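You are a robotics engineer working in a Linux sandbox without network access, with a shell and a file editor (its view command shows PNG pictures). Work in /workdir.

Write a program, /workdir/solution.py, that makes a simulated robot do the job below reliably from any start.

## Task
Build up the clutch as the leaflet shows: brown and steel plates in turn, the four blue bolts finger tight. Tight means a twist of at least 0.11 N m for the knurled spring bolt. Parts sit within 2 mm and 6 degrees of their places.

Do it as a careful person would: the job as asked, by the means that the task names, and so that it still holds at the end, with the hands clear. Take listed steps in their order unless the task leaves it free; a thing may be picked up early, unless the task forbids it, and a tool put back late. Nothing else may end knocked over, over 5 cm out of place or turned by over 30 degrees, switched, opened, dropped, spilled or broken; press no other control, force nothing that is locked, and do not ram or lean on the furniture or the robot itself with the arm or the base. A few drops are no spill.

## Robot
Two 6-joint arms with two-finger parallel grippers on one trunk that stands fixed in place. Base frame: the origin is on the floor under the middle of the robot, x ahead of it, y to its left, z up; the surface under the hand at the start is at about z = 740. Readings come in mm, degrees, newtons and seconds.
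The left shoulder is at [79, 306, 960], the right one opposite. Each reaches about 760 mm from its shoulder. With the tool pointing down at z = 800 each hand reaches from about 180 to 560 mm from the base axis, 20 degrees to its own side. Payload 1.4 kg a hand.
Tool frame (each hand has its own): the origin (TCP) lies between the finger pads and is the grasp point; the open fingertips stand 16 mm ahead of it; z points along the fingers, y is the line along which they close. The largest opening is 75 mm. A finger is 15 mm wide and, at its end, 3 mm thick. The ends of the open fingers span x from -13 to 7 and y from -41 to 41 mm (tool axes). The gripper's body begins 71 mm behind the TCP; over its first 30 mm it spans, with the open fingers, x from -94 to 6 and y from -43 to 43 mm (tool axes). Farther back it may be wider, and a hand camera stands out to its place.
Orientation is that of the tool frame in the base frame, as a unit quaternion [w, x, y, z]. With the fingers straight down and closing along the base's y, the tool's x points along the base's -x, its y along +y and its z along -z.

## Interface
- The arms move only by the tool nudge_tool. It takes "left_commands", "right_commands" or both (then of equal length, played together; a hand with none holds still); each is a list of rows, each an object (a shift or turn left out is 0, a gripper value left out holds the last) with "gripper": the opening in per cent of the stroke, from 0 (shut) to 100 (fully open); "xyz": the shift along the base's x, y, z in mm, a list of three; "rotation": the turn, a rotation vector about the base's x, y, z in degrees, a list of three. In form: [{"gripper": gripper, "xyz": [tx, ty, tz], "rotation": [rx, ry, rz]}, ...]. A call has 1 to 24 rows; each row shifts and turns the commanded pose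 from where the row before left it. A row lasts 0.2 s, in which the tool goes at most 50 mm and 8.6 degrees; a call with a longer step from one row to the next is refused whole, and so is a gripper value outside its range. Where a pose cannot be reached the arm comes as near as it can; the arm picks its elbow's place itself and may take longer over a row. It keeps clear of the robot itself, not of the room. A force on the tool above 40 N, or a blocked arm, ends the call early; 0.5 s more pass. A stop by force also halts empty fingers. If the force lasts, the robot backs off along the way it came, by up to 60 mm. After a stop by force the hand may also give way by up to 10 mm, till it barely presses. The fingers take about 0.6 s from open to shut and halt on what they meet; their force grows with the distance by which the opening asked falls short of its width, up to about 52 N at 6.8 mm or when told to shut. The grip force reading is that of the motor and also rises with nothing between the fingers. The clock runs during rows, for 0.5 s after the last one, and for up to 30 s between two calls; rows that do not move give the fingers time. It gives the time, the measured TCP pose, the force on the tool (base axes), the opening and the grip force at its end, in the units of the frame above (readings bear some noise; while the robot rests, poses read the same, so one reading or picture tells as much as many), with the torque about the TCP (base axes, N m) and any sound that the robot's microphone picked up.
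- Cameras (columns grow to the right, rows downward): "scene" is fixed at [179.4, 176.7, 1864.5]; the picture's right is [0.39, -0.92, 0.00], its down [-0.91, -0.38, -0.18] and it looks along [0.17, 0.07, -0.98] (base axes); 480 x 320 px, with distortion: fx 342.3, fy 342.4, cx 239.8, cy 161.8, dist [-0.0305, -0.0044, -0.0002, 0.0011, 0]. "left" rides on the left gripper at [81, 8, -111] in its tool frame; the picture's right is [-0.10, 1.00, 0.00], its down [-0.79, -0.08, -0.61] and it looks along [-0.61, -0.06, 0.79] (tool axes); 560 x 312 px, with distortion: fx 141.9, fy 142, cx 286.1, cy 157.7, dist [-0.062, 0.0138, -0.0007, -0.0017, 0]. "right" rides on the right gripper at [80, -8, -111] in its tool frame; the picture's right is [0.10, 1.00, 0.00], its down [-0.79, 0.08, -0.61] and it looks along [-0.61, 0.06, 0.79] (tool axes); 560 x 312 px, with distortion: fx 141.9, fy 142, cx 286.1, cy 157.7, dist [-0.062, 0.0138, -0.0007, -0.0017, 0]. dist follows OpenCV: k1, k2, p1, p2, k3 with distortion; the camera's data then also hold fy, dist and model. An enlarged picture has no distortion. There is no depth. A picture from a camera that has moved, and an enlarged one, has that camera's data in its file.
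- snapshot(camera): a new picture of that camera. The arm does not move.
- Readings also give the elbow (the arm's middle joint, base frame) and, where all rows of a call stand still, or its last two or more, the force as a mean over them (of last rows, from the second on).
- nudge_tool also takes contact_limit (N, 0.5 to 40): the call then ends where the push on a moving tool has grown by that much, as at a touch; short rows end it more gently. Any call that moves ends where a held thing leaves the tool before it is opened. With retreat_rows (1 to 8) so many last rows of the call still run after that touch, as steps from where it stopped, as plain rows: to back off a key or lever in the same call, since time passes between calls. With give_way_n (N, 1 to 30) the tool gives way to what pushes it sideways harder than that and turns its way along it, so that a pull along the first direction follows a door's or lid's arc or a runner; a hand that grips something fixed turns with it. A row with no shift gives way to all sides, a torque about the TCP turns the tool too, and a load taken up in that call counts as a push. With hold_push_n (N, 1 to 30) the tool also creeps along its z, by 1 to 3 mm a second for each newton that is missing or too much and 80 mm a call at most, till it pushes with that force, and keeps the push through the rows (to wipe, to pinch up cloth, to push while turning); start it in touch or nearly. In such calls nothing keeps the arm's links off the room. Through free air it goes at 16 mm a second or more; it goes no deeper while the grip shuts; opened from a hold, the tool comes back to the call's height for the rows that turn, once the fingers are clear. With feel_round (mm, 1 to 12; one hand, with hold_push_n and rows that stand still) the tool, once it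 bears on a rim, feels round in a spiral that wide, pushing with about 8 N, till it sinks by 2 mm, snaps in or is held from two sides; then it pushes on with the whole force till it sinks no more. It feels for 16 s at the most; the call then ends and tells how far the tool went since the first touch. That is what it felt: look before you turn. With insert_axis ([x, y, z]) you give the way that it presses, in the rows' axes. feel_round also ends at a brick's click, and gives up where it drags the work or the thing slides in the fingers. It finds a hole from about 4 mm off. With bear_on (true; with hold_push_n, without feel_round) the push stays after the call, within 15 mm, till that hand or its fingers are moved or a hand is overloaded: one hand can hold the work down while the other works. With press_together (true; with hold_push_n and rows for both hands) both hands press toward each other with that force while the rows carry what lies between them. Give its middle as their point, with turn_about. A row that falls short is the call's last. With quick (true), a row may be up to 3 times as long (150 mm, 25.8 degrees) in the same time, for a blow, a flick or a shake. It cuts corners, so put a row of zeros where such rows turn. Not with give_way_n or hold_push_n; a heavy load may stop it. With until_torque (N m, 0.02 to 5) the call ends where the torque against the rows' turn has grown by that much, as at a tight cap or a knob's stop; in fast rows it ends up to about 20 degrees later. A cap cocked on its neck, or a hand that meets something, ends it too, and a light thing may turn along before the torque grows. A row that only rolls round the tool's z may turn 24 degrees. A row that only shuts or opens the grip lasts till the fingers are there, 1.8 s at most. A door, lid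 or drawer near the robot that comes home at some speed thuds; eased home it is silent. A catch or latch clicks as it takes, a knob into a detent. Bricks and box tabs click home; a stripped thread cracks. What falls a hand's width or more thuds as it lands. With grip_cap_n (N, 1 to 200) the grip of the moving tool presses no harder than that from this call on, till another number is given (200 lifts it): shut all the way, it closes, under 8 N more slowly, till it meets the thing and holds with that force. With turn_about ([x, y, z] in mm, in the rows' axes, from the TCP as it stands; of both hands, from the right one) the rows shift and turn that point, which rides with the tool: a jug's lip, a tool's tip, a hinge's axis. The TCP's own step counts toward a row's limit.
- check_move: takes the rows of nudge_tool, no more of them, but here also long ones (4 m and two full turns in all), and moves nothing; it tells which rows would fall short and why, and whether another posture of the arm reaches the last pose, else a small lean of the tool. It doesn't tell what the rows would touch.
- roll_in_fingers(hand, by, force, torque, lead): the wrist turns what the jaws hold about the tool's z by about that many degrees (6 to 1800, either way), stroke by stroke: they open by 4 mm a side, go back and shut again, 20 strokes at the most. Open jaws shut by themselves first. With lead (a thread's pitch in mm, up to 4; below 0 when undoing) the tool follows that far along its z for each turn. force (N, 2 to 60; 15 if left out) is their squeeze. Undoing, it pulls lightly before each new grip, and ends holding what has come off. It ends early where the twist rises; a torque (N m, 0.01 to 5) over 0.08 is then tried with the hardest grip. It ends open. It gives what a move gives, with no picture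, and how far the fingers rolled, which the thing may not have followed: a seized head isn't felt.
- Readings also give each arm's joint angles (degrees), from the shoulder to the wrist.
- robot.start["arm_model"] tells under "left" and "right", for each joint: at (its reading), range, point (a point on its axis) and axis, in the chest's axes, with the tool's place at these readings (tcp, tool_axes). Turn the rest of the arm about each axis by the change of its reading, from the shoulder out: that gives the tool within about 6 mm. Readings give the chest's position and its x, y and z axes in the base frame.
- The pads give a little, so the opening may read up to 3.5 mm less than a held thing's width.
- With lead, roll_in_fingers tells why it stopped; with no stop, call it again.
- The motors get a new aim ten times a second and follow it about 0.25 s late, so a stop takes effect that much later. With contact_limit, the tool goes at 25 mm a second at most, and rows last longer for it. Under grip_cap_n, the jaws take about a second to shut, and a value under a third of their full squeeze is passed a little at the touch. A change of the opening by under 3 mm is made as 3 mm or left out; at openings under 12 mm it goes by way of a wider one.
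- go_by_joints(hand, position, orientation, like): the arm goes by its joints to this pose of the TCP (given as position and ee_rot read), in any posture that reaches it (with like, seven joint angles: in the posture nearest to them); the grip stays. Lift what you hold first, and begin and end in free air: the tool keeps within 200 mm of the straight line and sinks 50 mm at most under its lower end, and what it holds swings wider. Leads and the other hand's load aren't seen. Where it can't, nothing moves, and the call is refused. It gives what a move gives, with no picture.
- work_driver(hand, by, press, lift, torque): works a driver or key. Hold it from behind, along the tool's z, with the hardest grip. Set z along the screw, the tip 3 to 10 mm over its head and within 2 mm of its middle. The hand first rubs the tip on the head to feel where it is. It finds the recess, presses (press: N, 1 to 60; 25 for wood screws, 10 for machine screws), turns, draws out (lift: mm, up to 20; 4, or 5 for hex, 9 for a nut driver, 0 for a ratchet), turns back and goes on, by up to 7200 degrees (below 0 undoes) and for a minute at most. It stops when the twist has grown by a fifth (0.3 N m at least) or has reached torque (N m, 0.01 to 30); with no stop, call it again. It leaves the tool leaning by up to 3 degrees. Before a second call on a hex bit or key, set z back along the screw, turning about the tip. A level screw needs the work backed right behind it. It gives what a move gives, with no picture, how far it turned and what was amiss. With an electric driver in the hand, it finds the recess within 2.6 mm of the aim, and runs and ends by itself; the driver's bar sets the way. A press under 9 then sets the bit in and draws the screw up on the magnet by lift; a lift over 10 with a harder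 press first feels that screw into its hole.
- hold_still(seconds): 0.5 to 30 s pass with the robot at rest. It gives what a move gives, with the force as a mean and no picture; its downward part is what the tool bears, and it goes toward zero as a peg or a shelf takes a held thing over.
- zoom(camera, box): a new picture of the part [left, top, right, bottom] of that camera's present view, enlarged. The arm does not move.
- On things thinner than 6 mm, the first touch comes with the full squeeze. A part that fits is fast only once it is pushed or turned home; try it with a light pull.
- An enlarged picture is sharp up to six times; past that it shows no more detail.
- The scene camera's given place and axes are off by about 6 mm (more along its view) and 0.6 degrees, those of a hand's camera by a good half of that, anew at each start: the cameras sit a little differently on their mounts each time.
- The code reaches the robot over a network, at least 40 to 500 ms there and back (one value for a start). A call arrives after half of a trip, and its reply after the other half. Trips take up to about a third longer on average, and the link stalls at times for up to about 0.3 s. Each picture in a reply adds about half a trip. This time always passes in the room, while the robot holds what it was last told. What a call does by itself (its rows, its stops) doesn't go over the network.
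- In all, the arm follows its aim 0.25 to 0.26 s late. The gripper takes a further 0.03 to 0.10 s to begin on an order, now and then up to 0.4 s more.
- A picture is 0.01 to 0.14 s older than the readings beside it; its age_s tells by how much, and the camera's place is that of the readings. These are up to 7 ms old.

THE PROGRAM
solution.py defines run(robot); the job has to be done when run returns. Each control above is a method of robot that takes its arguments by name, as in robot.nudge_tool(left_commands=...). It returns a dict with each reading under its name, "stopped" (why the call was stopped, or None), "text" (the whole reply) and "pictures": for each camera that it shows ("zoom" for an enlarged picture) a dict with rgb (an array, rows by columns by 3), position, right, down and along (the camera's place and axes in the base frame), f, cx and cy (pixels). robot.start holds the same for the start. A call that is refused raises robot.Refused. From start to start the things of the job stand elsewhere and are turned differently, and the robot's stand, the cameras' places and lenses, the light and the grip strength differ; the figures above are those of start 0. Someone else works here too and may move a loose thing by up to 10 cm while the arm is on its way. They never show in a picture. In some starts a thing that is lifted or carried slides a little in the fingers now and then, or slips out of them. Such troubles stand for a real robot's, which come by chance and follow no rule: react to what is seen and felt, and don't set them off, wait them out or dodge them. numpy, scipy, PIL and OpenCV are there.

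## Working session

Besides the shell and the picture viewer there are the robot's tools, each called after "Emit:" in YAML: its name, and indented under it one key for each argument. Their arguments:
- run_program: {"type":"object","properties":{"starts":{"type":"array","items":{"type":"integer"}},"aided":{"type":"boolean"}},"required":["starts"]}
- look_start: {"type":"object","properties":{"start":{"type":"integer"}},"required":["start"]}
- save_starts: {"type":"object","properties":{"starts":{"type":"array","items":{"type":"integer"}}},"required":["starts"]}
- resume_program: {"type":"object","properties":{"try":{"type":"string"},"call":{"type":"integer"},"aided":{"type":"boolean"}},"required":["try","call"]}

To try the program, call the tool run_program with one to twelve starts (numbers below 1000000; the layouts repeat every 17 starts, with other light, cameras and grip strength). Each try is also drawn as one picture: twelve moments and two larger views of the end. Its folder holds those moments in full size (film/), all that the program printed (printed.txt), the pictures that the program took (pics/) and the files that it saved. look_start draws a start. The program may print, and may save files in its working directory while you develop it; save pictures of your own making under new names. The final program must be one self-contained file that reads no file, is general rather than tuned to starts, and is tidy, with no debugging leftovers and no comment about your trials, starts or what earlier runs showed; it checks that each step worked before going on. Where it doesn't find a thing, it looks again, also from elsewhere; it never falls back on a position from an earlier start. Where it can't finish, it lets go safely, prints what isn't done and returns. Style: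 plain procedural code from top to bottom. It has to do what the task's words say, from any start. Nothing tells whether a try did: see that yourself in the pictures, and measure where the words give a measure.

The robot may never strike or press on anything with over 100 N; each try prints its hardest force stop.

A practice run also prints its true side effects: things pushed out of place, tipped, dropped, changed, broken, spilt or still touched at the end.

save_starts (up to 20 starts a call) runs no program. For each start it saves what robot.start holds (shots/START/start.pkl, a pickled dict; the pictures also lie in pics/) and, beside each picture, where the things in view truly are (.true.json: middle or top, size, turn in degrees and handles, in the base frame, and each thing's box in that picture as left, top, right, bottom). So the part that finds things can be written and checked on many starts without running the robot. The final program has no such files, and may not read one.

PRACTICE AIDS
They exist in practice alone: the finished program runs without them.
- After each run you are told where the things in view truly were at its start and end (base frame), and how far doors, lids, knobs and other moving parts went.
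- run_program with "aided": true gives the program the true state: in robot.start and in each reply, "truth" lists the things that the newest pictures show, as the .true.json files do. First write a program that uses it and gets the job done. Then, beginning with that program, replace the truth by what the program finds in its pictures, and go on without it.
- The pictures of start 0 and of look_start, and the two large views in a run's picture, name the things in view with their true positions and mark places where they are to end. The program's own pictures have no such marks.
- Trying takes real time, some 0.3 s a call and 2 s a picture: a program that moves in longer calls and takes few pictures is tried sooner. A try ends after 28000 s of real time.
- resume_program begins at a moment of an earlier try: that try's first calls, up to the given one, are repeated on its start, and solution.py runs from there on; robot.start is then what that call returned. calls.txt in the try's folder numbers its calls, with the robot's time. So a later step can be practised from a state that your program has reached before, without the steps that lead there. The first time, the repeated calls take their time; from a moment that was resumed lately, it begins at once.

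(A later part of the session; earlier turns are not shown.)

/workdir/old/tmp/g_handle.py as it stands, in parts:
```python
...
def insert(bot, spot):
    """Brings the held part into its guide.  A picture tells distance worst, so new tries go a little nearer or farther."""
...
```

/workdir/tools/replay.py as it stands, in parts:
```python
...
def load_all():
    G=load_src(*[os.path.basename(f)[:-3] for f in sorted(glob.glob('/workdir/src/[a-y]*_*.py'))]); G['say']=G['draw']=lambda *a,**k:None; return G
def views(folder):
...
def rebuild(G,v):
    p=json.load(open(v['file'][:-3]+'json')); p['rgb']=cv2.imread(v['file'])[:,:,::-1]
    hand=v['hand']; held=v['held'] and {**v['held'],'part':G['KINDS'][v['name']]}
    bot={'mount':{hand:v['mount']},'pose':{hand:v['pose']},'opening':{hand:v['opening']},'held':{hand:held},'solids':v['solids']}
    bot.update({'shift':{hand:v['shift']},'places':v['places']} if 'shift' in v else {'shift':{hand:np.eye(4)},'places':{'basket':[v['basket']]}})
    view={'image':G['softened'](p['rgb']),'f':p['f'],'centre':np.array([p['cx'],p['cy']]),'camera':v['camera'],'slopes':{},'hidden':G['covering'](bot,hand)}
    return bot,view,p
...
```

```bash
cd /workdir && cat src/d_shapes.py | sed -n 1,270p
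```

```text
# ---------------------------------------------------------------- the parts' shapes (mm)
# A part's frame has z along its axis and its origin at its lowest point; a bolt's is under its head.

TABLE = 740.0
POSTS = [polar(27.0, a)[:2] for a in (45, 135, 225, 315)]
POST_TOP, HUB_TOP, RIM_TOP, NUT_TOP = 66.0, 50.1, 54.0, 36.0

RIM_HALF = np.vstack([line([65.6, 1, RIM_TOP], [64.11, 14.1, RIM_TOP], LIGHT), line([63.85, 15.09, RIM_TOP], [61.9, 14.65, RIM_TOP], LIGHT, 0.65),
                      line([61.87, 13.6, RIM_TOP], [63.24, 1, RIM_TOP], LIGHT)])
BASKET_RIM = repeated(np.vstack([RIM_HALF, RIM_HALF * [1, -1, 1, -1, 1, -1, 1, 1, 1]]), 8, 22.5)
BASKET_HUB = np.vstack([arc(40.0, HUB_TOP, -LIGHT), repeated(arc(43.65, HUB_TOP, LIGHT, start=11, end=19), 12)])
BASKET_SOLIDS = [((0, 0), 63, 65.5, 10, RIM_TOP), ((0, 0), 40, 43.5, 20, HUB_TOP), ((0, 0), 0, 11.5, 20, NUT_TOP)]
BASKET_SOLIDS += [(centre, 0, 5, 20, POST_TOP - 0.6) for centre in POSTS]
BROWN_PLATE = np.vstack([
    repeated(np.vstack([arc(59.3, 3, BROWN, start=2, end=13, step=4), arc(47.56, 3, -BROWN, start=2, end=13, step=4),
                        line([48, 0.86, 3], [57, 0.86, 3], BROWN, 4.5), line([57, -0.86, 3], [48, -0.86, 3], BROWN, 4.5)]), 24),
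    repeated(np.vstack([line([65, -5, 3], [65, 5, 3], PALE), line([60, -6, 3], [64.3, -6, 3], PALE, 0.8),
                        line([64.3, 6, 3], [60, 6, 3], PALE, 0.8)]), 8)])
STEEL_PLATE = np.vstack([
    arc(59, 2, LIGHT, step=2),
    repeated(np.vstack([arc(45.87, 2, -LIGHT, start=6, end=24), line([43.27, 2.4, 2], [43.27, -2.4, 2], LIGHT),
                        line([43.4, -3.13, 2], [45.2, -3.13, 2], LIGHT, 0.6), line([45.2, 3.13, 2], [43.4, 3.13, 2], LIGHT, 0.6)]), 12)])


def moved(edges, T):
    return np.c_[apply(T, edges[:, :3]), edges[:, 3:6] @ T[:3, :3].T, edges[:, 6:]]


def placed(shape, T, eye):
    """Edge samples of a shape that stands at T."""
    return moved(shape(apply(inv(T), eye)), T)


def post_top(eye, centre):
    return np.vstack([far_arc(3.02, 65.52, -LIGHT, eye, centre, step=0.8), near_arc(3.17, POST_TOP, -LIGHT, eye, centre, 40, 0.8),
                      far_arc(4.8, POST_TOP, LIGHT, eye, centre, 40, 0.8), near_arc(5.03, 65.6, LIGHT, eye, centre, 90)])


def basket_shape(eye, solids=BASKET_SOLIDS, tops=()):
    """What shows of the basket with these solids in it, and of the parts on top, each a shape and its pose."""
    edges = np.vstack([BASKET_RIM, BASKET_HUB] + [post_top(eye, centre) for centre in POSTS] + [placed(shape, T, eye) for shape, T in tops])
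    return edges[~behind_solids(edges[:, :3], eye, solids)]


def brown_shape(eye):
    return BROWN_PLATE


def rough_brown_shape(eye):
    return np.vstack([arc(59.6, 3, BROWN, step=3), arc(47.3, 3, -BROWN, step=3)])


def steel_shape(eye):
    return STEEL_PLATE


def red_shape(eye):
    edges = np.vstack([far_arc(58, 20, RED, eye, half=95, step=2), near_arc(58, 20, LIGHT, eye, half=70, step=2),
                       repeated(arc(9.38, 20, -LIGHT, (27, 0)), 4, 45)])
    edges = edges[~behind_tube(edges[:, :3], eye, 13, 20, 35)]
    return np.vstack([edges, arc(6.66, 33.8, -LIGHT, step=1), near_arc(11.9, 33.8, LIGHT, eye),
                      far_arc(11.9, 33.8, ANY, eye), flanks(11.9, 21, 33, ANY, eye)])


def rod_shape(eye):
    return np.vstack([arc(3.12, 36, LIGHT, step=0.5), flanks(4.0, 1.5, 34, ANY, eye, step=0.7), near_arc(4.0, 0.9, ANY, eye, step=0.4)])


def standing_rod_shape(eye):
    return np.vstack([arc(3.12, 36, LIGHT, step=0.5), flanks(4.0, 16, 34, NOT_GREEN, eye, step=0.7), near_arc(7.71, 13.6, LIGHT, eye),
                      flanks(7.84, 1, 11, -LIGHT, eye), near_arc(7.84, 0.25, -LIGHT, eye, half=80)])


def pusher_shape(eye, against=ANY):
    flange = np.vstack([far_arc(12.77, 8.91, against, eye), near_arc(12.77, 6.34, against, eye, half=85), near_arc(12.57, 8.91, LIGHT, eye, half=60)])
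    foot = np.vstack([near_arc(8.39, 0.17, against, eye, half=85, step=0.7), flanks(8.39, 0.8, 5, against, eye, step=0.7)])
    return np.vstack([flange[~behind_tube(flange[:, :3], eye, 6.8, 9, 21.5)], foot[~behind_tube(foot[:, :3], eye, 13.6, 6.4, 9.2)],
                      near_arc(4.31, 20.97, LIGHT, eye, half=110, step=0.7), near_arc(5.72, 19.4, LIGHT, eye, step=0.7),
                      flanks(5.72, 10, 18.5, -LIGHT, eye, step=0.7), near_arc(5.72, 8.94, -LIGHT, eye, half=80, step=0.7)])


def standing_pusher_shape(eye):
    return pusher_shape(eye, NOT_GREEN)


def ring_shape(eye, top, on_tray):
    """A small flat ring.  From low down only its face stands out, without the chamfers."""
    if eye[2] < 0.55 * np.hypot(*eye[:2]):
        face = [arc(12.62, top, WARM, step=1), near_arc(6.7, top, -WARM, eye, half=90)]
        return np.vstack(face + [flanks(13, 0.3, top - 0.3, NOT_GREEN, eye, step=0.12)] * on_tray)
    if on_tray:
        return np.vstack([far_arc(12.97, top - 0.2, NOT_GREEN, eye), near_arc(12.97, 0.3, NOT_GREEN, eye, half=85),
                          near_arc(6.35, top - 0.2, -NOT_GREEN, eye, half=85)])
    return np.vstack([far_arc(12.77, top + 0.1, WARM, eye), near_arc(12.77, top - 0.2, WARM, eye, half=85), near_arc(6.45, top, -WARM, eye, half=85)])


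def bearing_shape(eye):
    return ring_shape(eye, 2.0, False)


def lying_bearing_shape(eye):
    """From low down its bright chamfer makes the face look too wide, so the wall and the foot count most."""
    if eye[2] >= 0.55 * np.hypot(*eye[:2]):
        return bearing_shape(eye)
    return np.vstack([near_arc(12.7, 1.9, WARM, eye, half=60, step=1.5), far_arc(12.9, 2.0, WARM, eye, half=88),
                      near_arc(12.9, 0.1, BRASS, eye, half=88), near_arc(6.6, 2.0, -WARM, eye, half=60, step=1.5),
                      flanks(13, 0.3, 1.8, BRASS, eye, step=0.06)])


def washer_shape(eye):
    return ring_shape(eye, 1.5, False)


def lying_washer_shape(eye):
    return ring_shape(eye, 1.5, True)


def spring_shape(eye, lying=False):
    """Both edges of the lit side of the wire, where no nearer coil covers them."""
    turns = np.arange(0.5, 252) / 36
    angle = 2 * np.pi * turns
    wire = np.c_[7.21 * np.cos(angle), 7.21 * np.sin(angle), np.interp(turns, [0, 1, 6, 7], [1.73, 4.27, 27.32, 29.6])]
    tangent = np.c_[-np.sin(angle), np.cos(angle), np.full(len(angle), 0.09)]
    distance = np.linalg.norm(wire - eye, axis=1)
    sight = (wire - eye) / distance[:, None]
    across = np.cross(sight, tangent)
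    size = np.linalg.norm(across, axis=1)
    nearer_coil = (np.abs(angle[:, None] - angle) > 1.2) & (distance < distance[:, None])
    edges = []
    for side in (1, -1):
        outward = side * across / size[:, None]
        beside = wire + outward - eye
        beside /= np.linalg.norm(beside, axis=1)[:, None]
        gap = np.sqrt(np.maximum(0, 1 - (beside @ sight.T) ** 2)) * distance
        clear = ~((gap < 1.4) & nearer_coil).any(1) & (size > 0.5)
        edge = wire + (0.8 if lying else 0.63 + 0.46 * outward[:, 2:] - 0.25 * outward[:, 2:] ** 2) * outward
        edges.append(np.c_[edge, side * tangent, np.tile(PALE if lying else LIGHT, (len(wire), 1))][clear])
    return np.vstack(edges)


def bolt_shape(eye):
    return np.vstack([near_arc(8.89, 10.8, LIGHT, eye, half=80), far_arc(9.19, 10.8, BLUE, eye, half=60),
                      near_arc(9.83, -0.1, BLUE, eye, half=80), flanks(9.83, 1.5, 9.5, BLUE, eye, step=0.7)])


def turned_shape(eye, solids, colours):
    """The outline of a part made of coaxial cylinders, seen from any side.  Edges in front of the part itself take any contrast."""
    edges = []
    for (_, _, radius, low, high), colour in zip(solids, colours):
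        near = np.degrees(np.arccos(radius / max(radius, np.hypot(*eye[:2]))))
        edges.append(flanks(radius, low + 0.8, high - 0.8, colour, eye))
        for z, outward in ((low, -1), (high, 1)):
            side = np.sign(eye[2] - z)
            rim, half = (far_arc, 180 - near) if side == outward else (near_arc, near)
            edges.append(rim(radius - 0.3, z - 0.2 * outward, side * colour, eye, half=half, step=radius / 12))
    edges = np.vstack(edges)
    cores = [(centre, 0, radius - 1.3, low + 0.4, high - 0.4) for centre, _, radius, low, high in solids]
    edges[behind_solids(edges[:, :3], 2 * edges[:, :3] - eye, cores), 6:] = ANY
    return edges[~behind_solids(edges[:, :3], eye, cores)]


def tray_outline(half_length, half_width, low, high, colour, eye):
    """A tray with rounded corners: its foot on the sides that face the eye, its rim on the others."""
    sides = []
    for k, (a, b) in enumerate([(half_length, half_width), (half_width, half_length)] * 2):
        side = np.vstack([line([a, 12.8 - b, 0], [a, b - 12.8, 0], colour, 2.0), arc(12.8, 0, colour, (a - 12.8, b - 12.8), 0, 90, 2.0)])
        sides.append(moved(side, flat(0, 0, 0, 90 * k)))
    edges = np.vstack(sides)
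    edges[:, 2] = np.where(((eye - edges[:, :3])[:, :2] * np.c_[edges[:, 4], -edges[:, 3]]).sum(1) > 0, low, high)
    return edges


def green_tray_shape(eye):
    return tray_outline(69.8, 109.6, 2.07, 11.13, GREEN, eye)


def near_tray_shape(eye):
    """Faint colour weights keep the shading inside the tray from counting as its outline."""
    return tray_outline(69.8, 109.6, 2.07, 11.13, 0.35 * GREEN, eye)


FINGER_END = 16.0
FINGER_DEPTHS = [-71.0, -28.0, -12.0, 0.0, 16.0]
FINGER_THICKNESS = [26.0, 13.8, 7.3, 5.4, 2.4]
FINGER_BACK = [-70.0, -38.0, -26.0, -16.0, -5.5]
FINGER_FRONT = 6.5


def finger_shape(opening):
    """Outline of the open fingers as their own camera sees it, in the tool frame."""
    y = opening / 2
    one = np.vstack([line((6.3, y + 0.8, 16), (6.3, y + 1.6, 16), LIGHT, 0.12), line((6.92, y + 2.56, 14.5), (6.46, y + 5.4, 0), LIGHT, 0.9),
                     line((6.85, y + 7.34, -12), (7.06, y + 13.84, -28), LIGHT, 1.0), line((-27.3, y, -14), (-18.5, y, 0), LIGHT, 1.4)])
    return np.vstack([one, one * [1, -1, 1, -1, 1, -1, 1, 1, 1]])


def in_fingers(points, opening, margin=0.0):
    """Which points of the tool frame lie inside a finger."""
    x, beyond, z = points[..., 0], np.abs(points[..., 1]) - opening / 2, points[..., 2]
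    return ((z < FINGER_END + margin) & (beyond > -margin) & (beyond < np.interp(z, FINGER_DEPTHS, FINGER_THICKNESS) + margin)
            & (x < FINGER_FRONT + margin) & (x > np.interp(z, FINGER_DEPTHS, FINGER_BACK) - margin))


# ---------------------------------------------------------------- the parts and how they are held
# shape, bare, rough: its edges where it is laid out, anywhere else, and for a first search; rest: its height over the table
# as it is laid out; sure: how much of its outline has to show; width: between the fingers; gap: more opening on the way in;
# offset: of the grip from the axis; tip and touch: heights of the fingertips and of the pads' contact; headings: (first,
# step) of the hand against the part; period: of its turn in the basket; loose: how far it may shift as it is gripped;
# mouth: its height in the basket where it first meets its guide; need: how far below that it is surely guided; extra: how
# much farther it is lowered; stands: the parts on whose places it can be set down; tilts: how it may lie after a fall.

def kind_of(name, shape, solids, rest, **more):
    solids = [((0, 0), *solid) for solid in solids]
    return {"name": name, "shape": shape, "rough": shape, "solids": solids, "rest": rest, "sure": 0.7, "period": 0, "yaws": (0,),
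            "radius": max(solid[2] for solid in solids), "low": min(solid[3] for solid in solids), "top": max(solid[4] for solid in solids),
            "fallen": False, **more}


def part_of(name, shape, solids, rest, width, tip, touch, mouth, need, **more):
    return {"bare": shape, "width": width, "tip": tip, "touch": touch, "mouth": mouth, "need": need, "gap": 14.0, "offset": 0.0,
            "headings": (0, 5), "loose": 1.0, "pitch": 3.0, "extra": 0.0, "tolerance": 0.9, "stands": [], "tilts": (0, 90),
            "press": 0.0, "squeeze": 200, **kind_of(name, shape, solids, rest, **more)}


PLATE = {"tolerance": 1.3, "stands": ["steel plate", "brown plate"], "tilts": (0, 13, 25, 35, 44)}
RING = {"gap": 11.0, "loose": 0.7, "stands": ["needle bearing"], "tilts": (0, 28, 45)}
KINDS = {kind["name"]: kind for kind in [
    kind_of("basket", basket_shape, [(0, 80, 0, 13), (0, 66, 13, 66)], 0.0, period=90, yaws=range(0, 90, 6)),
    kind_of("green tray", green_tray_shape, [(0, 126, 0, 12)], 0.0, period=180, yaws=range(-18, 19, 6), sure=0.6),
    part_of("brown plate", brown_shape, [(47.5, 60, 0, 3)], 11.0, 17.5, -1.5, 1.5, 54.0, -1.0, radius=65, offset=56.25,
            headings=(0, 45), period=45, yaws=range(0, 45, 5), rough=rough_brown_shape, **PLATE),
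    part_of("steel plate", steel_shape, [(45, 59, 0, 2)], 11.0, 13.1, -1.8, 1.0, 52.0, -3.0, offset=52.4,
            headings=(15, 30), period=30, yaws=range(0, 30, 5), **PLATE),
    part_of("push rod", standing_rod_shape, [(0, 4, 0, 36)], 4.0, 8.0, 20.0, 28.0, NUT_TOP, 4.0, loose=0.3, extra=3.0, bare=rod_shape),
    part_of("pusher", standing_pusher_shape, [(0, 8.4, 0, 6.3), (0, 12.8, 6.3, 8.9), (0, 5.7, 8.9, 21)], 4.0, 11.5, 11.5, 16.0, 42.0, 2.5,
            gap=24.0, loose=0.6, extra=2.0, bare=pusher_shape, sure=0.75, stands=["pusher"], tilts=(0, 55, 123, 180)),
    part_of("needle bearing", lying_bearing_shape, [(6.4, 12.8, 0, 2.2)], 11.0, 25.6, -2.8, 1.0, 57.5, 3.0,
            extra=3.0, sure=0.86, brass=True, bare=bearing_shape, rough=bearing_shape, **RING),
    part_of("washer", lying_washer_shape, [(6.4, 12.8, 0, 1.5)], 11.0, 25.6, -2.8, 0.7, 57.5, 3.0,
            extra=2.0, sure=0.88, brass=False, bare=washer_shape, rough=washer_shape, **RING),
    part_of("pressure plate", red_shape, [(0, 58, 12, 20), (0, 38, 0, 12), (0, 12, 20, 33.8)], 4.0, 23.8, 23.0, 28.5, POST_TOP, 25.0,
            gap=16.0, period=90, yaws=range(0, 90, 10), extra=3.0, stands=PLATE["stands"], tilts=(0, 14, 27)),
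    part_of("spring", spring_shape, [(0, 8.3, 0, 30.5)], 2.0, 16.5, 18.0, 25.0, POST_TOP, 13.0, yaws=range(0, 360, 60), loose=0.6,
            sure=0.66, stands=["pusher"]),
    part_of("bolt", bolt_shape, [(0, 3, -13, 0), (0, 9.9, 0, 10.8)], 18.4, 19.7, 1.5, 6.0, 79.0, 3.2, loose=0.5, pitch=1.0,
            tilts=(0, 90, 180)),
]}
SMALL_PARTS = ["push rod", "pusher", "needle bearing", "washer", "spring", "bolt"]
REVERSIBLE = ["push rod", "spring"]
SOCKET_TOPS = {"push rod": 18.0, "needle bearing": 11.0, "washer": 11.0, "bolt": 18.4}

# The leaflet's steps: the part, its spot in the basket and its height there.  Springs and bolts go in crosswise.
MIDDLE = np.zeros(2)
CROSSWISE = [POSTS[k] for k in (0, 2, 1, 3)]
BOLT_LOOSE, BOLT_TIGHT = 72.6, 66.0
STEPS = [(("brown plate", "steel plate")[k % 2], MIDDLE, 29.8 + 4.6 * (k // 2) + 2.7 * (k % 2)) for k in range(7)]
STEPS += [("push rod", MIDDLE, 6.0), ("pusher", MIDDLE, 37.0), ("needle bearing", MIDDLE, 45.7), ("washer", MIDDLE, 47.9)]
STEPS += [("pressure plate", MIDDLE, 35.0)] + [("spring", post, 37.0) for post in CROSSWISE] + [("bolt", post, BOLT_TIGHT) for post in CROSSWISE]
```

```bash
cd /workdir && cat src/b_edges.py; cat tools/replay.py
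```

```text
# ---------------------------------------------------------------- fitting shapes to pictures
# An edge sample is a row: point (3), tangent (3), colour weights (3).  The weighted colour is
# higher on the tangent's left as seen from outside; weights of zero accept any contrast.

LIGHT = np.array([1.0, 1.0, 1.0]) / 3
RED = np.array([1.0, -0.6, -0.4])
BLUE = np.array([-0.7, -0.3, 1.0])
NOT_GREEN = np.array([0.6, -1.0, 0.4])
BROWN = np.array([1.0, -1.4, 0.3])
GREEN = -NOT_GREEN
WARM = np.array([1.0, -0.2, -0.1])
BRASS = np.array([1.0, -0.8, -0.2])
PALE = np.array([0.0, 0.0, 1.0])
ANY = np.zeros(3)


def arc(radius, z, colour, centre=(0, 0), start=0.0, end=360.0, step=1.5):
    """Samples of a level arc; the colour is higher inside it."""
    count = max(2, int(np.radians(end - start) * radius / step))
    a = np.radians(start + (np.arange(count) + 0.5) / count * (end - start))
    c, s, zero = np.cos(a), np.sin(a), np.zeros(count)
    return np.c_[centre[0] + radius * c, centre[1] + radius * s, zero + z, -s, c, zero, np.tile(colour, (count, 1))]


def line(a, b, colour, step=1.5):
    a, b = np.asarray(a, float), np.asarray(b, float)
    length = np.linalg.norm(b - a)
    count = max(1, int(round(length / step)))
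    along = (np.arange(count)[:, None] + 0.5) / count
    return np.c_[a + along * (b - a), np.tile((b - a) / length, (count, 1)), np.tile(colour, (count, 1))]


def repeated(edges, count, first=0.0):
    """The samples, repeated evenly round the z axis."""
    turns = [rot(2, first + 360.0 * i / count).T for i in range(count)]
    return np.vstack([np.c_[edges[:, :3] @ R, edges[:, 3:6] @ R, edges[:, 6:]] for R in turns])


def bearing_of(eye, centre=(0, 0)):
    return np.degrees(np.arctan2(eye[1] - centre[1], eye[0] - centre[0]))


def flanks(radius, low, high, colour, eye, centre=(0, 0), step=1.0):
    """The two outline edges of an upright cylinder seen from the eye; the colour is higher inside."""
    middle = np.array([centre[0], centre[1], 0.0])
    half = np.degrees(np.arccos(min(1.0, radius / max(1e-6, np.hypot(*(eye[:2] - middle[:2]))))))
    a = bearing_of(eye, centre)
    return np.vstack([line(middle + polar(radius, a + half, low), middle + polar(radius, a + half, high), colour, step),
                      line(middle + polar(radius, a - half, high), middle + polar(radius, a - half, low), colour, step)])


def near_arc(radius, z, colour, eye, centre=(0, 0), half=70.0, step=1.0):
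    a = bearing_of(eye, centre)
    return arc(radius, z, colour, centre, a - half, a + half, step)


def far_arc(radius, z, colour, eye, centre=(0, 0), half=90.0, step=1.0):
    a = bearing_of(eye, centre) + 180
    return arc(radius, z, colour, centre, a - half, a + half, step)


def behind_tube(points, eye, outer, low, high, inner=0.0, centre=(0, 0)):
    """Which points are hidden from the eye by an upright tube or cylinder."""
    ray = eye - points
    start = points[:, :2] - centre
    rise = np.where(np.abs(ray[:, 2]) < 1e-6, 1e-6, ray[:, 2])
    t0, t1 = (low - points[:, 2]) / rise, (high - points[:, 2]) / rise
    first = np.maximum(np.minimum(t0, t1), 1.2 / np.linalg.norm(ray, axis=1))
    last = np.minimum(np.maximum(t0, t1), 1.0)
    nearest = np.clip(-(start * ray[:, :2]).sum(1) / np.maximum((ray[:, :2] ** 2).sum(1), 1e-9), first, last)
    least, at_first, at_last = [np.linalg.norm(start + t[:, None] * ray[:, :2], axis=1) for t in (nearest, first, last)]
    return (first < last) & (least < outer) & (np.maximum(at_first, at_last) > inner)


def behind_solids(points, eye, solids):
    """Which points are hidden from the eye by upright tubes, each (centre, inner, outer, low, high)."""
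    covered = np.zeros(len(points), bool)
    for centre, inner, outer, low, high in solids:
        covered |= behind_tube(points, eye, outer + 0.5, low, high, inner - 0.5, centre)
    return covered


# A view is an undistorted picture: its image, focal length, centre, the camera's pose, and a test for covered points.

def softened(rgb):
    return cv2.GaussianBlur(np.asarray(rgb, np.float32), (0, 0), 0.7)


def project(view, points):
    seen = apply(inv(view["camera"]), points)
    return seen[..., :2] / np.maximum(seen[..., 2:], 1.0) * view["f"] + view["centre"]


def ray_of(view, pixel):
    ray = view["camera"][:3, :3] @ np.r_[(pixel - view["centre"]) / view["f"], 1.0]
    return ray / np.linalg.norm(ray)


def sample(image, pixels):
    shape = pixels.shape[:-1]
    grid = pixels.reshape(shape[0], -1, 2).astype(np.float32)
    return cv2.remap(image, grid, None, cv2.INTER_LINEAR, borderMode=cv2.BORDER_REPLICATE).reshape(*shape, -1)


def in_picture(view, pixels, margin=3):
    height, width = view["image"].shape[:2]
    return (pixels > margin).all(-1) & (pixels[..., 0] < width - 1 - margin) & (pixels[..., 1] < height - 1 - margin)


def close_up(view, point, half, detail):
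    """What lies within `half` mm of a point, as a camera turned toward it would show it with `detail` mm to a pixel."""
    toward = apply(inv(view["camera"]), point)
    distance = np.linalg.norm(toward)
    R = Rotation.align_vectors([toward], [[0, 0, 1]])[0].as_matrix()
    size, fine = int(2 * half / detail), int(np.ceil(0.8 * detail * view["f"] / toward[2].clip(0.3 * distance)))
    lenses = [np.array([[f, 0, u], [0, f, v], [0, 0, 1]]) for f, (u, v) in
              ((view["f"], view["centre"]), (fine * distance / detail, [(size * fine - 1) / 2] * 2))]
    image = cv2.warpPerspective(view["image"], lenses[0] @ R @ np.linalg.inv(lenses[1]), (size * fine,) * 2,
                                flags=cv2.INTER_LINEAR | cv2.WARP_INVERSE_MAP, borderMode=cv2.BORDER_REPLICATE)
    return {"image": softened(cv2.resize(image, (size, size), interpolation=cv2.INTER_AREA)), "f": distance / detail,
            "centre": np.full(2, (size - 1) / 2), "camera": view["camera"] @ frame(R=R), "hidden": view["hidden"], "slopes": {}}


def visible(view, shape, T):
    """The samples of a shape at T that nothing covers.  shape(eye) gives them all, for an eye in the shape's frame."""
    edges = shape(apply(inv(T), view["camera"][:3, 3]))
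    return edges[~view["hidden"](apply(T, edges[:, :3]))]


def edges_in_view(view, T, edges):
    """The samples that fall into the picture, with their pixels and normals."""
    points = apply(T, edges[:, :3])
    pixels, depth = project(view, points), apply(inv(view["camera"]), points)[:, 2]
    tangent = project(view, points + 0.1 * edges[:, 3:6] @ T[:3, :3].T) - pixels
    length = np.linalg.norm(tangent, axis=1)
    keep = in_picture(view, pixels) & (depth > 20) & (length * depth > 0.02 * view["f"])
    tangent = tangent[keep] / length[keep, None]
    return edges[keep], pixels[keep], np.c_[tangent[:, 1], -tangent[:, 0]]


def match_edges(view, pixels, normals, colours, reach):
    """For each sample, the offset along its normal to the best edge within reach, and that edge's strength."""
    steps = np.arange(-np.ceil(reach) - 2, np.ceil(reach) + 3)
    along = np.c_[-normals[:, 1], normals[:, 0]]
    where = pixels[:, None] + steps[None, :, None] * normals[:, None]
    profile = sum(sample(view["image"], where + k * along[:, None]) for k in (-1.2, 0.0, 1.2)) / 3
    slope = (profile[:, 2:] - profile[:, :-2]) / 2
    signed = np.abs(colours).sum(1) > 0
    response = np.where(signed[:, None], (slope * colours[:, None]).sum(2), np.linalg.norm(slope, axis=2) / 1.7)
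    before, at, after = response[:, :-2], response[:, 1:-1], response[:, 2:]
    strength = at / (profile[:, 2:-2].mean(2) + 25)
    peak = (at >= before) & (at > after) & (strength > 0.008)
    rating = np.where(peak, np.sqrt(np.maximum(strength, 0)) * np.exp(-0.5 * (steps[2:-2] / (0.75 * reach)) ** 2), 0)
    rows, best = np.arange(len(pixels)), rating.argmax(1)
    b, m, a = before[rows, best], at[rows, best], after[rows, best]
    offset = steps[2:-2][best] + np.clip(0.5 * (b - a) / np.minimum(b - 2 * m + a, -1e-6), -0.5, 0.5)
    return offset, np.where(rating[rows, best] > 0, strength[rows, best], 0.0)


def fit_edges(view, edges, T, spread, reaches, expected):
    """Moves the pose T till the samples lie on the picture's edges, looking less far (in pixels) in each round.
    It is drawn toward `expected`, with `spread` as its standard deviations or its information matrix.
    Gives the pose and the share of samples that met an edge."""
    prior = np.diag(1.0 / np.asarray(spread, float) ** 2) if np.ndim(spread) == 1 else spread
    for reach in reaches:
        shown, pixels, normals = edges_in_view(view, T, edges)
        if len(shown) < 25:
            return T, 0.0
        offset, strength = match_edges(view, pixels, normals, shown[:, 6:], reach)
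        seen = inv(view["camera"]) @ T
        points = apply(seen, shown[:, :3])
        pull = (np.c_[normals, -(normals * points[:, :2]).sum(1) / points[:, 2]] * view["f"] / points[:, 2:]) @ seen[:3, :3]
        rows = np.c_[pull, np.radians(np.cross(shown[:, :3], pull))]
        drift, step = log6(inv(expected) @ T), np.zeros(6)
        for width in (1.2 * reach, 0.8 * reach, max(1.2, 0.5 * reach)):
            weight = np.minimum(strength / 0.03, 1.0) * np.maximum(0, 1 - ((offset - rows @ step) / width) ** 2) ** 2
            weight /= max(1.0, 0.5 * reach) ** 2
            step = np.linalg.solve(rows.T @ (rows * weight[:, None]) + prior, rows.T @ (weight * offset) - prior @ drift)
        T = T @ exp6(step)
    return T, float(((strength > 0) & (np.abs(offset - rows @ step) < np.maximum(1.0, 0.22 * view["f"] / points[:, 2]))).mean())


def resting(T, shift, tilt, turn):
    """Information matrix of a part that rests at T, from how far it may shift, tilt, and turn on its floor."""
    across = np.cross(T[2, :3], [0, 0, 1])
    tipping = np.outer(across, across) / (across @ across) if np.linalg.norm(across) > 0.3 else np.diag([1.0, 1.0, 0.0])
    return block_diag(np.eye(3) / shift ** 2, tipping / tilt ** 2 + (np.eye(3) - tipping) / turn ** 2)


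def slope_maps(view, colour, blur):
    """Softened and evened gradients of one colour weighting, kept with the view."""
    key = (tuple(colour), blur)
    if key not in view["slopes"]:
        weights = colour if colour.any() else LIGHT
        plain = cv2.GaussianBlur(view["image"] @ weights.astype(np.float32), (0, 0), blur)
        level = cv2.GaussianBlur(view["image"] @ LIGHT.astype(np.float32), (0, 0), 2 * blur) + 25
        gx, gy = [cv2.Sobel(plain, cv2.CV_32F, *d, scale=blur / 8) / level for d in ((1, 0), (0, 1))]
        size = np.hypot(gx, gy) + 0.03
        view["slopes"][key] = (gx / size, gy / size)
    return view["slopes"][key]


def shifted_poses(view, edges, T, radius, count=2, blur=2.0):
    """Slides the samples over the picture by up to `radius` pixels; gives the best (likeness, pose) pairs."""
    edges, pixels, normals = edges_in_view(view, T, edges)
    if len(edges) < 25:
        return []
    pick = np.linspace(0, len(edges) - 1, min(len(edges), 220)).astype(int)
    step = max(1, int(round(blur)))
    radius = int(radius) // step * step
    likeness = np.zeros((2 * radius // step + 1,) * 2, np.float32)
    padded = {}
    for (u, v), (nx, ny), colour in zip(np.round(pixels[pick]).astype(int), normals[pick].tolist(), map(tuple, edges[pick, 6:])):
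        if colour not in padded:
            padded[colour] = [np.pad(g, radius) for g in slope_maps(view, np.array(colour), blur)]
        gx, gy = [g[v:v + 2 * radius + 1:step, u:u + 2 * radius + 1:step] for g in padded[colour]]
        response = gx * nx + gy * ny
        likeness += response * np.abs(response) if any(colour) else 0.6 * response ** 2
    peaks = np.argwhere(likeness >= cv2.dilate(likeness, np.ones((5, 5), np.uint8)))
    middle, eye = apply(T, edges[:, :3].mean(0)), view["camera"][:3, 3]
    poses = []
    for row, column in peaks[np.argsort(-likeness[tuple(peaks.T)])[:count]]:
        ray = ray_of(view, project(view, middle) + np.array([column, row]) * step - radius)
        poses.append((float(likeness[row, column]) / len(pick), frame(eye + ray * np.linalg.norm(middle - eye) - middle) @ T))
    return poses


def refit(view, shape, guess, spread, expected=None, first=(12, 9, 6, 5)):
    """The shape's pose near the guess, and the share of its outline that was seen there."""
    T, expected = guess, guess if expected is None else expected
    for reaches in (first, (4, 3, 2, 2)):
        T, share = fit_edges(view, visible(view, shape, T), T, spread, reaches, expected)
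    return T, share


def search(view, shape, guess, spread, radius, yaws=(0,), enough=1.0, expected=None, deep=True):
    """Like refit, for a shape that may be up to `radius` mm off the guess, also in depth, and turned by any of the yaws."""
    best, wide = refit(view, shape, guess, spread, expected), radius > 12
    for again in range(1 + wide):
        if best[1] >= enough:
            break
        start = best[0] if again else guess
        sight = start[:3, 3] - view["camera"][:3, 3]
        distance = np.linalg.norm(sight)
        found = []
        for yaw in yaws:
            for farther in range(-10 - 10 * wide, 11 + 10 * wide, 10) if deep and distance < 400 else (0,):
                T = frame(sight / distance * farther) @ start @ flat(0, 0, 0, yaw)
                found += shifted_poses(view, visible(view, shape, T), T, min(150, radius * view["f"] / distance))
        for _, T in sorted(found, key=lambda pair: -pair[0])[:4]:
            if best[1] < enough:
                best = max(best, refit(view, shape, T, spread, expected, (9, 6, 5) if wide else (6, 5)), key=lambda fit: fit[1])
    return best
import sys,json,time; sys.path.insert(0,'/workdir/tools')
from dev import *
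def load_all():
    G=load_src(*[os.path.basename(f)[:-3] for f in sorted(glob.glob('/workdir/src/[a-y]*_*.py'))]); G['say']=G['draw']=lambda *a,**k:None; return G
def views(folder):
    f=open(folder+'/views.pkl','rb'); V=[]
    while True:
        try: V.append(pickle.load(f))
        except EOFError: break
    Z=sorted(glob.glob(folder+'/pics/*_zoom.png'),key=lambda p:int(os.path.basename(p).split('_')[0]))
    L={}
    for l in open(folder+'/log.txt'):
        try: c=int(l.split('c')[1].split(']')[0])
        except: continue
        L.setdefault(c,[]).append(l.split(']',1)[1].strip())
    for v in V:
        if v['n']<=len(Z): v['file']=Z[v['n']-1]
        v['log']=L.get(v['call'],[]); v['next']=L.get(v['call']+1,[]); v['folder']=folder
    return [v for v in V if 'file' in v]
def rebuild(G,v):
    p=json.load(open(v['file'][:-3]+'json')); p['rgb']=cv2.imread(v['file'])[:,:,::-1]
    hand=v['hand']; held=v['held'] and {**v['held'],'part':G['KINDS'][v['name']]}
    bot={'mount':{hand:v['mount']},'pose':{hand:v['pose']},'opening':{hand:v['opening']},'held':{hand:held},'solids':v['solids']}
    bot.update({'shift':{hand:v['shift']},'places':v['places']} if 'shift' in v else {'shift':{hand:np.eye(4)},'places':{'basket':[v['basket']]}})
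    view={'image':G['softened'](p['rgb']),'f':p['f'],'centre':np.array([p['cx'],p['cy']]),'camera':v['camera'],'slopes':{},'hidden':G['covering'](bot,hand)}
    return bot,view,p
def show(G,view,shape,T,label='',sc=1.5,im=None):
    E,px,n=G['edges_in_view'](view,T,G['visible'](view,shape,T))
    if im is None: im=cv2.resize(np.clip(view['image'],0,255).astype(np.uint8)[:,:,::-1],None,fx=sc,fy=sc,interpolation=cv2.INTER_CUBIC)
    if len(E):
        off,st=G['match_edges'](view,px,n,E[:,6:],2)
        for u,o,s in zip(px,off,st): cv2.circle(im,tuple(np.round(((u+.5)*sc-.5)*8).astype(int)),6,(0,255,0) if s>0 and abs(o)<1 else (0,0,255),-1,cv2.LINE_AA,3)
    cv2.putText(im,label,(4,16),0,.5,(0,255,255),1); return im
def tiles_at(G,V,last):
    """panorama made of the consecutive tiles that end at call `last`, with a bot"""
    vs=[v for v in V if v['call']<=last]; out=[vs.pop()]
    P=lambda v:json.load(open(v['file'][:-3]+'json'))
    while vs and vs[-1]['call']==out[-1]['call']-1 and not vs[-1]['log']: out.append(vs.pop())
    T=[]
    for v in out[::-1]:
        bot,view,p=rebuild(G,v); T.append({**view,'image':p['rgb']})
    size=np.array(T[0]['image'].shape[1::-1],float); f=np.median([t['f'] for t in T])
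    corners=np.array([(c-t['centre'])*f/t['f'] for t in T for c in (0,size)]); centre,(w,h)=-corners.min(0),np.ptp(corners,axis=0).astype(int)
    image=np.full((h,w,3),90,np.uint8)
    for t in T:
        s=f/t['f']; cv2.warpAffine(np.ascontiguousarray(t['image'],np.uint8),np.c_[s*np.eye(2),centre-s*t['centre']],(w,h),image,cv2.INTER_LINEAR,cv2.BORDER_TRANSPARENT)
    bot['steps']=G['STEPS'][v['step']:]
    return bot,{**T[0],'image':image,'f':f,'centre':centre}
```

```bash
cd /workdir && cat > /tmp/b1.py <<'EOF'
import sys; sys.path.insert(0,'/workdir/tools')
from replay import *
G=load_all()
folder=sys.argv[1]; calls=[int(c) for c in sys.argv[2:]]
V=views('runs/'+folder)
from functools import partial
def run(v, radius):
    bot,view,p=rebuild(G,v); bot['steps']=G['STEPS'][v['step']:]
    G['look']=lambda b,c,pts: dict(view, slopes={})
    out=[]
    G['say']=lambda *a: out.append(a)
    t=time.time()
    vw,pose=G['fit_landmark'](bot,v['hand'],'basket',radius)
    guess=bot['shift'][v['hand']]@bot['places']['basket'][0]
    return out[-1][1], None if pose is None else G['log6'](G['inv'](guess)@pose).round(1), round(time.time()-t,2)
for v in V:
    if calls and v['call'] not in calls: continue
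    b=[l for l in v['log'] if l.startswith('basket')]
    if not b or v['step']<12 or v['hand']!='left': continue
    if not calls and v['call']%9: continue
    rad=45 if '(' in b[0] and not b[0].split()[1].startswith('0.5') else 12
    print(v['call'],v['step'],b[0][:70],'->',run(v,12), run(v,45) if calls else '')
EOF
python3 /tmp/b1.py 034_start111 960 962 963 981 988 989 1007 1008 1023 1036 1037 1051 1054; python3 /tmp/b1.py 034_start104
```

```text
960 19 basket 0.64 ([0.22, 3.53, 2.74, 1.0, 1.42, 5.58], np.float64(1.0)) -> (0.7142857142857143, array([0.2, 3.5, 2.8, 1. , 1.4, 0.6]), 0.34) (0.7142857142857143, array([0.2, 3.5, 2.8, 1. , 1.4, 0.6]), 1.72)
962 19 basket 0.23 ([-3.18, -6.47, 0.51, -2.53, 3.97, -2.64], np.float64(1.0) -> (0.2034805890227577, None, 0.26) (0.6376146788990825, array([-20.8,  18.9, -14. ,   2. ,   2.9,  -8. ]), 2.04)
963 19 basket 0.43 ([-51.55, 8.87, -17.7, -1.99, -1.51, -8.99], np.float64(0. -> (0.22602739726027396, None, 0.26) (0.7352941176470589, array([-32.5,  28.6, -32.6,   5.3,   4.5,  -5.9]), 1.61)
981 19 basket 0.23 ([4.87, 1.1, -1.95, 0.88, -1.08, 2.24], np.float64(1.0)) -> (0.21124620060790272, None, 0.4) (0.22010398613518198, None, 1.77)
988 19 basket 0.25 ([5.18, 0.48, -11.93, -0.01, 0.5, -0.8], np.float64(1.0)) -> (0.30098684210526316, None, 0.25) (0.7935222672064778, array([10.9,  6.4, 12.9,  2.5,  0.2,  0.5]), 1.87)
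989 19 basket 0.48 ([30.63, 8.21, 3.28, -1.71, -2.49, -6.08], np.float64(1.0) -> (0.30807248764415157, None, 0.26) (0.7408906882591093, array([10.9,  6.3, 12.9,  2.5,  0.2,  0.4]), 1.6)
1007 19 basket 0.23 ([8.05, 8.91, -2.09, -0.64, -1.29, -3.98], np.float64(1.0) -> (0.20125786163522014, None, 0.26) (0.7302904564315352, array([ 24.3, -14.6,  19. ,  -2.2,  -4.1,  -0.2]), 1.77)
1008 19 basket 0.43 ([3.12, 0.24, -9.54, 0.05, -1.5, -6.57], np.float64(0.98)) -> (0.848605577689243, array([-0.9,  0.9, -7. ,  0. , -0.8, -0.1]), 0.27) (0.848605577689243, array([-0.9,  0.9, -7. ,  0. , -0.8, -0.1]), 1.63)
1023 19 basket 0.43 ([8.62, 10.39, 6.83, 0.54, -0.69, -5.65], np.float64(1.0)) -> (0.38673139158576053, None, 0.25) (0.7411764705882353, array([5.3, 3.5, 8.4, 1.3, 1.1, 2.9]), 1.77)
1036 19 basket 0.32 ([-11.07, -1.04, 8.55, 0.02, 0.45, -1.52], np.float64(1.0) -> (0.37948717948717947, None, 0.26) (0.4924114671163575, None, 2.0)
1037 19 basket 0.52 ([4.32, 14.17, 1.84, 3.18, 3.09, 13.43], np.float64(1.0)) -> (0.7379032258064516, array([4.9, 7.6, 6.6, 2.9, 1.2, 0.1]), 0.27) (0.7379032258064516, array([4.9, 7.6, 6.6, 2.9, 1.2, 0.1]), 1.72)
1051 19 basket 0.41 ([6.96, 10.45, 6.37, -0.55, 1.09, -1.59], np.float64(1.0)) -> (0.39158576051779936, None, 0.26) (0.6745098039215687, array([ 4.3,  4.8,  7.4,  1.1,  1.3, -4.7]), 1.91)
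1054 19 basket 0.27 ([17.2, 5.37, -13.56, 1.04, 0.85, -2.27], np.float64(1.0)) -> (0.20192307692307693, None, 0.24) (0.2979397781299525, None, 1.81)
459 13 basket 0.88 ([-1.37, -0.7, -1.44, -0.04, 0.17, -0.01], np.float64(1.0) -> (0.8771084337349397, array([-1.4, -0.7, -1.4, -0. ,  0.2, -0. ]), 0.1) 
468 13 basket 0.88 -> (0.8837920489296636, array([-0.2, -0.5,  0. ,  0. ,  0. , -0. ]), 0.09) 
477 13 basket 0.93 -> (0.9336384439359268, array([ 1.6, -1.4,  1.9, -0.1, -0.1, -0.1]), 0.1) 
504 14 basket 0.94 -> (0.9407665505226481, array([-0.2,  0.4,  0.3, -0. , -0.1, -0. ]), 0.34) 
558 16 basket 0.87 -> (0.8717948717948718, array([-0. ,  0.9, -0.2, -0. ,  0. ,  0. ]), 0.06) 
567 16 basket 0.64 ([-2.62, 0.63, -2.59, 0.04, 0.51, 0.29], np.float64(0.96)) -> (0.6421404682274248, array([-2.6,  0.6, -2.6,  0. ,  0.5,  0.3]), 0.26) 
594 16 basket 0.64 -> (0.6356589147286822, array([-0.6, -0.1, -0.3, -0.1,  0.1, -0.1]), 0.35) 
711 16 basket 0.77 ([0.45, 0.44, -2.52, 0.12, -0.03, -0.09], np.float64(1.0)) -> (0.7734375, array([ 0.5,  0.4, -2.5,  0.1, -0. , -0.1]), 0.21) 
747 16 basket 0.69 -> (0.6852589641434262, array([-0. ,  0.4, -0.5, -0. ,  0.1, -0. ]), 0.3) 
837 17 basket 0.92 -> (0.9222614840989399, array([-0.2,  0.3, -0. ,  0.1, -0.1,  0.1]), 0.06) 
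846 17 basket 0.94 -> (0.9365079365079365, array([ 2.1, -0.9,  2. , -0.2, -0.3, -0. ]), 0.06) 
864 17 basket 0.71 -> (0.7050847457627119, array([-0.2, -0.3,  0.3, -0. , -0.1, -0. ]), 0.25) 
882 17 basket 0.68 -> (0.6858108108108109, array([-0.4,  0.3, -0.1,  0. ,  0. ,  0. ]), 0.4) 
900 17 basket 0.67 -> (0.6677966101694915, array([-0.1, -0. , -0.4, -0. ,  0. , -0. ]), 0.4) 
918 17 basket 0.71 -> (0.7123287671232876, array([ 0.1,  0. , -0.2, -0. ,  0. ,  0. ]), 0.25) 
945 17 basket 0.72 -> (0.7152777777777778, array([ 0.3,  0. ,  0.1, -0. , -0. , -0. ]), 0.26) 
972 18 basket 0.91 ([-0.67, 0.43, -2.67, 0.18, 0.11, -0.07], np.float64(1.0)) -> (0.9128919860627178, array([-0.7,  0.4, -2.7,  0.2,  0.1, -0.1]), 0.1) 
981 18 basket 0.93 -> (0.9176029962546817, array([ 0. , -0. , -0. ,  0.1,  0.1,  0. ]), 0.42) 
990 18 basket 0.82 ([-0.37, -1.62, 3.0, 0.17, -0.35, 0.03], np.float64(1.0)) -> (0.8174603174603174, array([-0.4, -1.6,  3. ,  0.2, -0.3,  0. ]), 0.39) 
999 18 basket 0.61 -> (0.6078431372549019, array([-2.4, -1.6,  0.3, -0.3,  0.4,  0.1]), 0.43) 
1035 18 basket 0.63 -> (0.6194029850746269, array([0. , 0.5, 0.4, 0. , 0. , 0.1]), 0.37) 
1053 18 basket 0.6 -> (0.6013986013986014, array([-0.1,  0.2, -0.1, -0.1,  0. , -0. ]), 0.38) 
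1080 18 basket 0.88 -> (0.8803986710963455, array([ 3.2,  0.4,  4.3, -0. , -0.5,  0. ]), 0.27) 
1116 19 basket 0.74 ([0.16, 0.37, -2.42, 0.08, 0.03, -0.07], np.float64(1.0)) -> (0.7368421052631579, array([ 0.2,  0.4, -2.4,  0.1,  0. , -0.1]), 0.27) 
1134 19 basket 0.71 -> (0.708502024291498, array([ 0.1,  0.1,  0.1, -0. , -0. ,  0. ]), 0.26) 
1152 19 basket 0.76 -> (0.7651821862348178, array([ 0.3, -0.5, -0.4,  0.1,  0. , -0.1]), 0.27) 
1170 19 basket 0.74 -> (0.7459677419354839, array([-0.3,  0.2, -0.1,  0. , -0. , -0. ]), 0.28) 
1206 19 basket 0.72 -> (0.4991568296795953, None, 0.25) 
```

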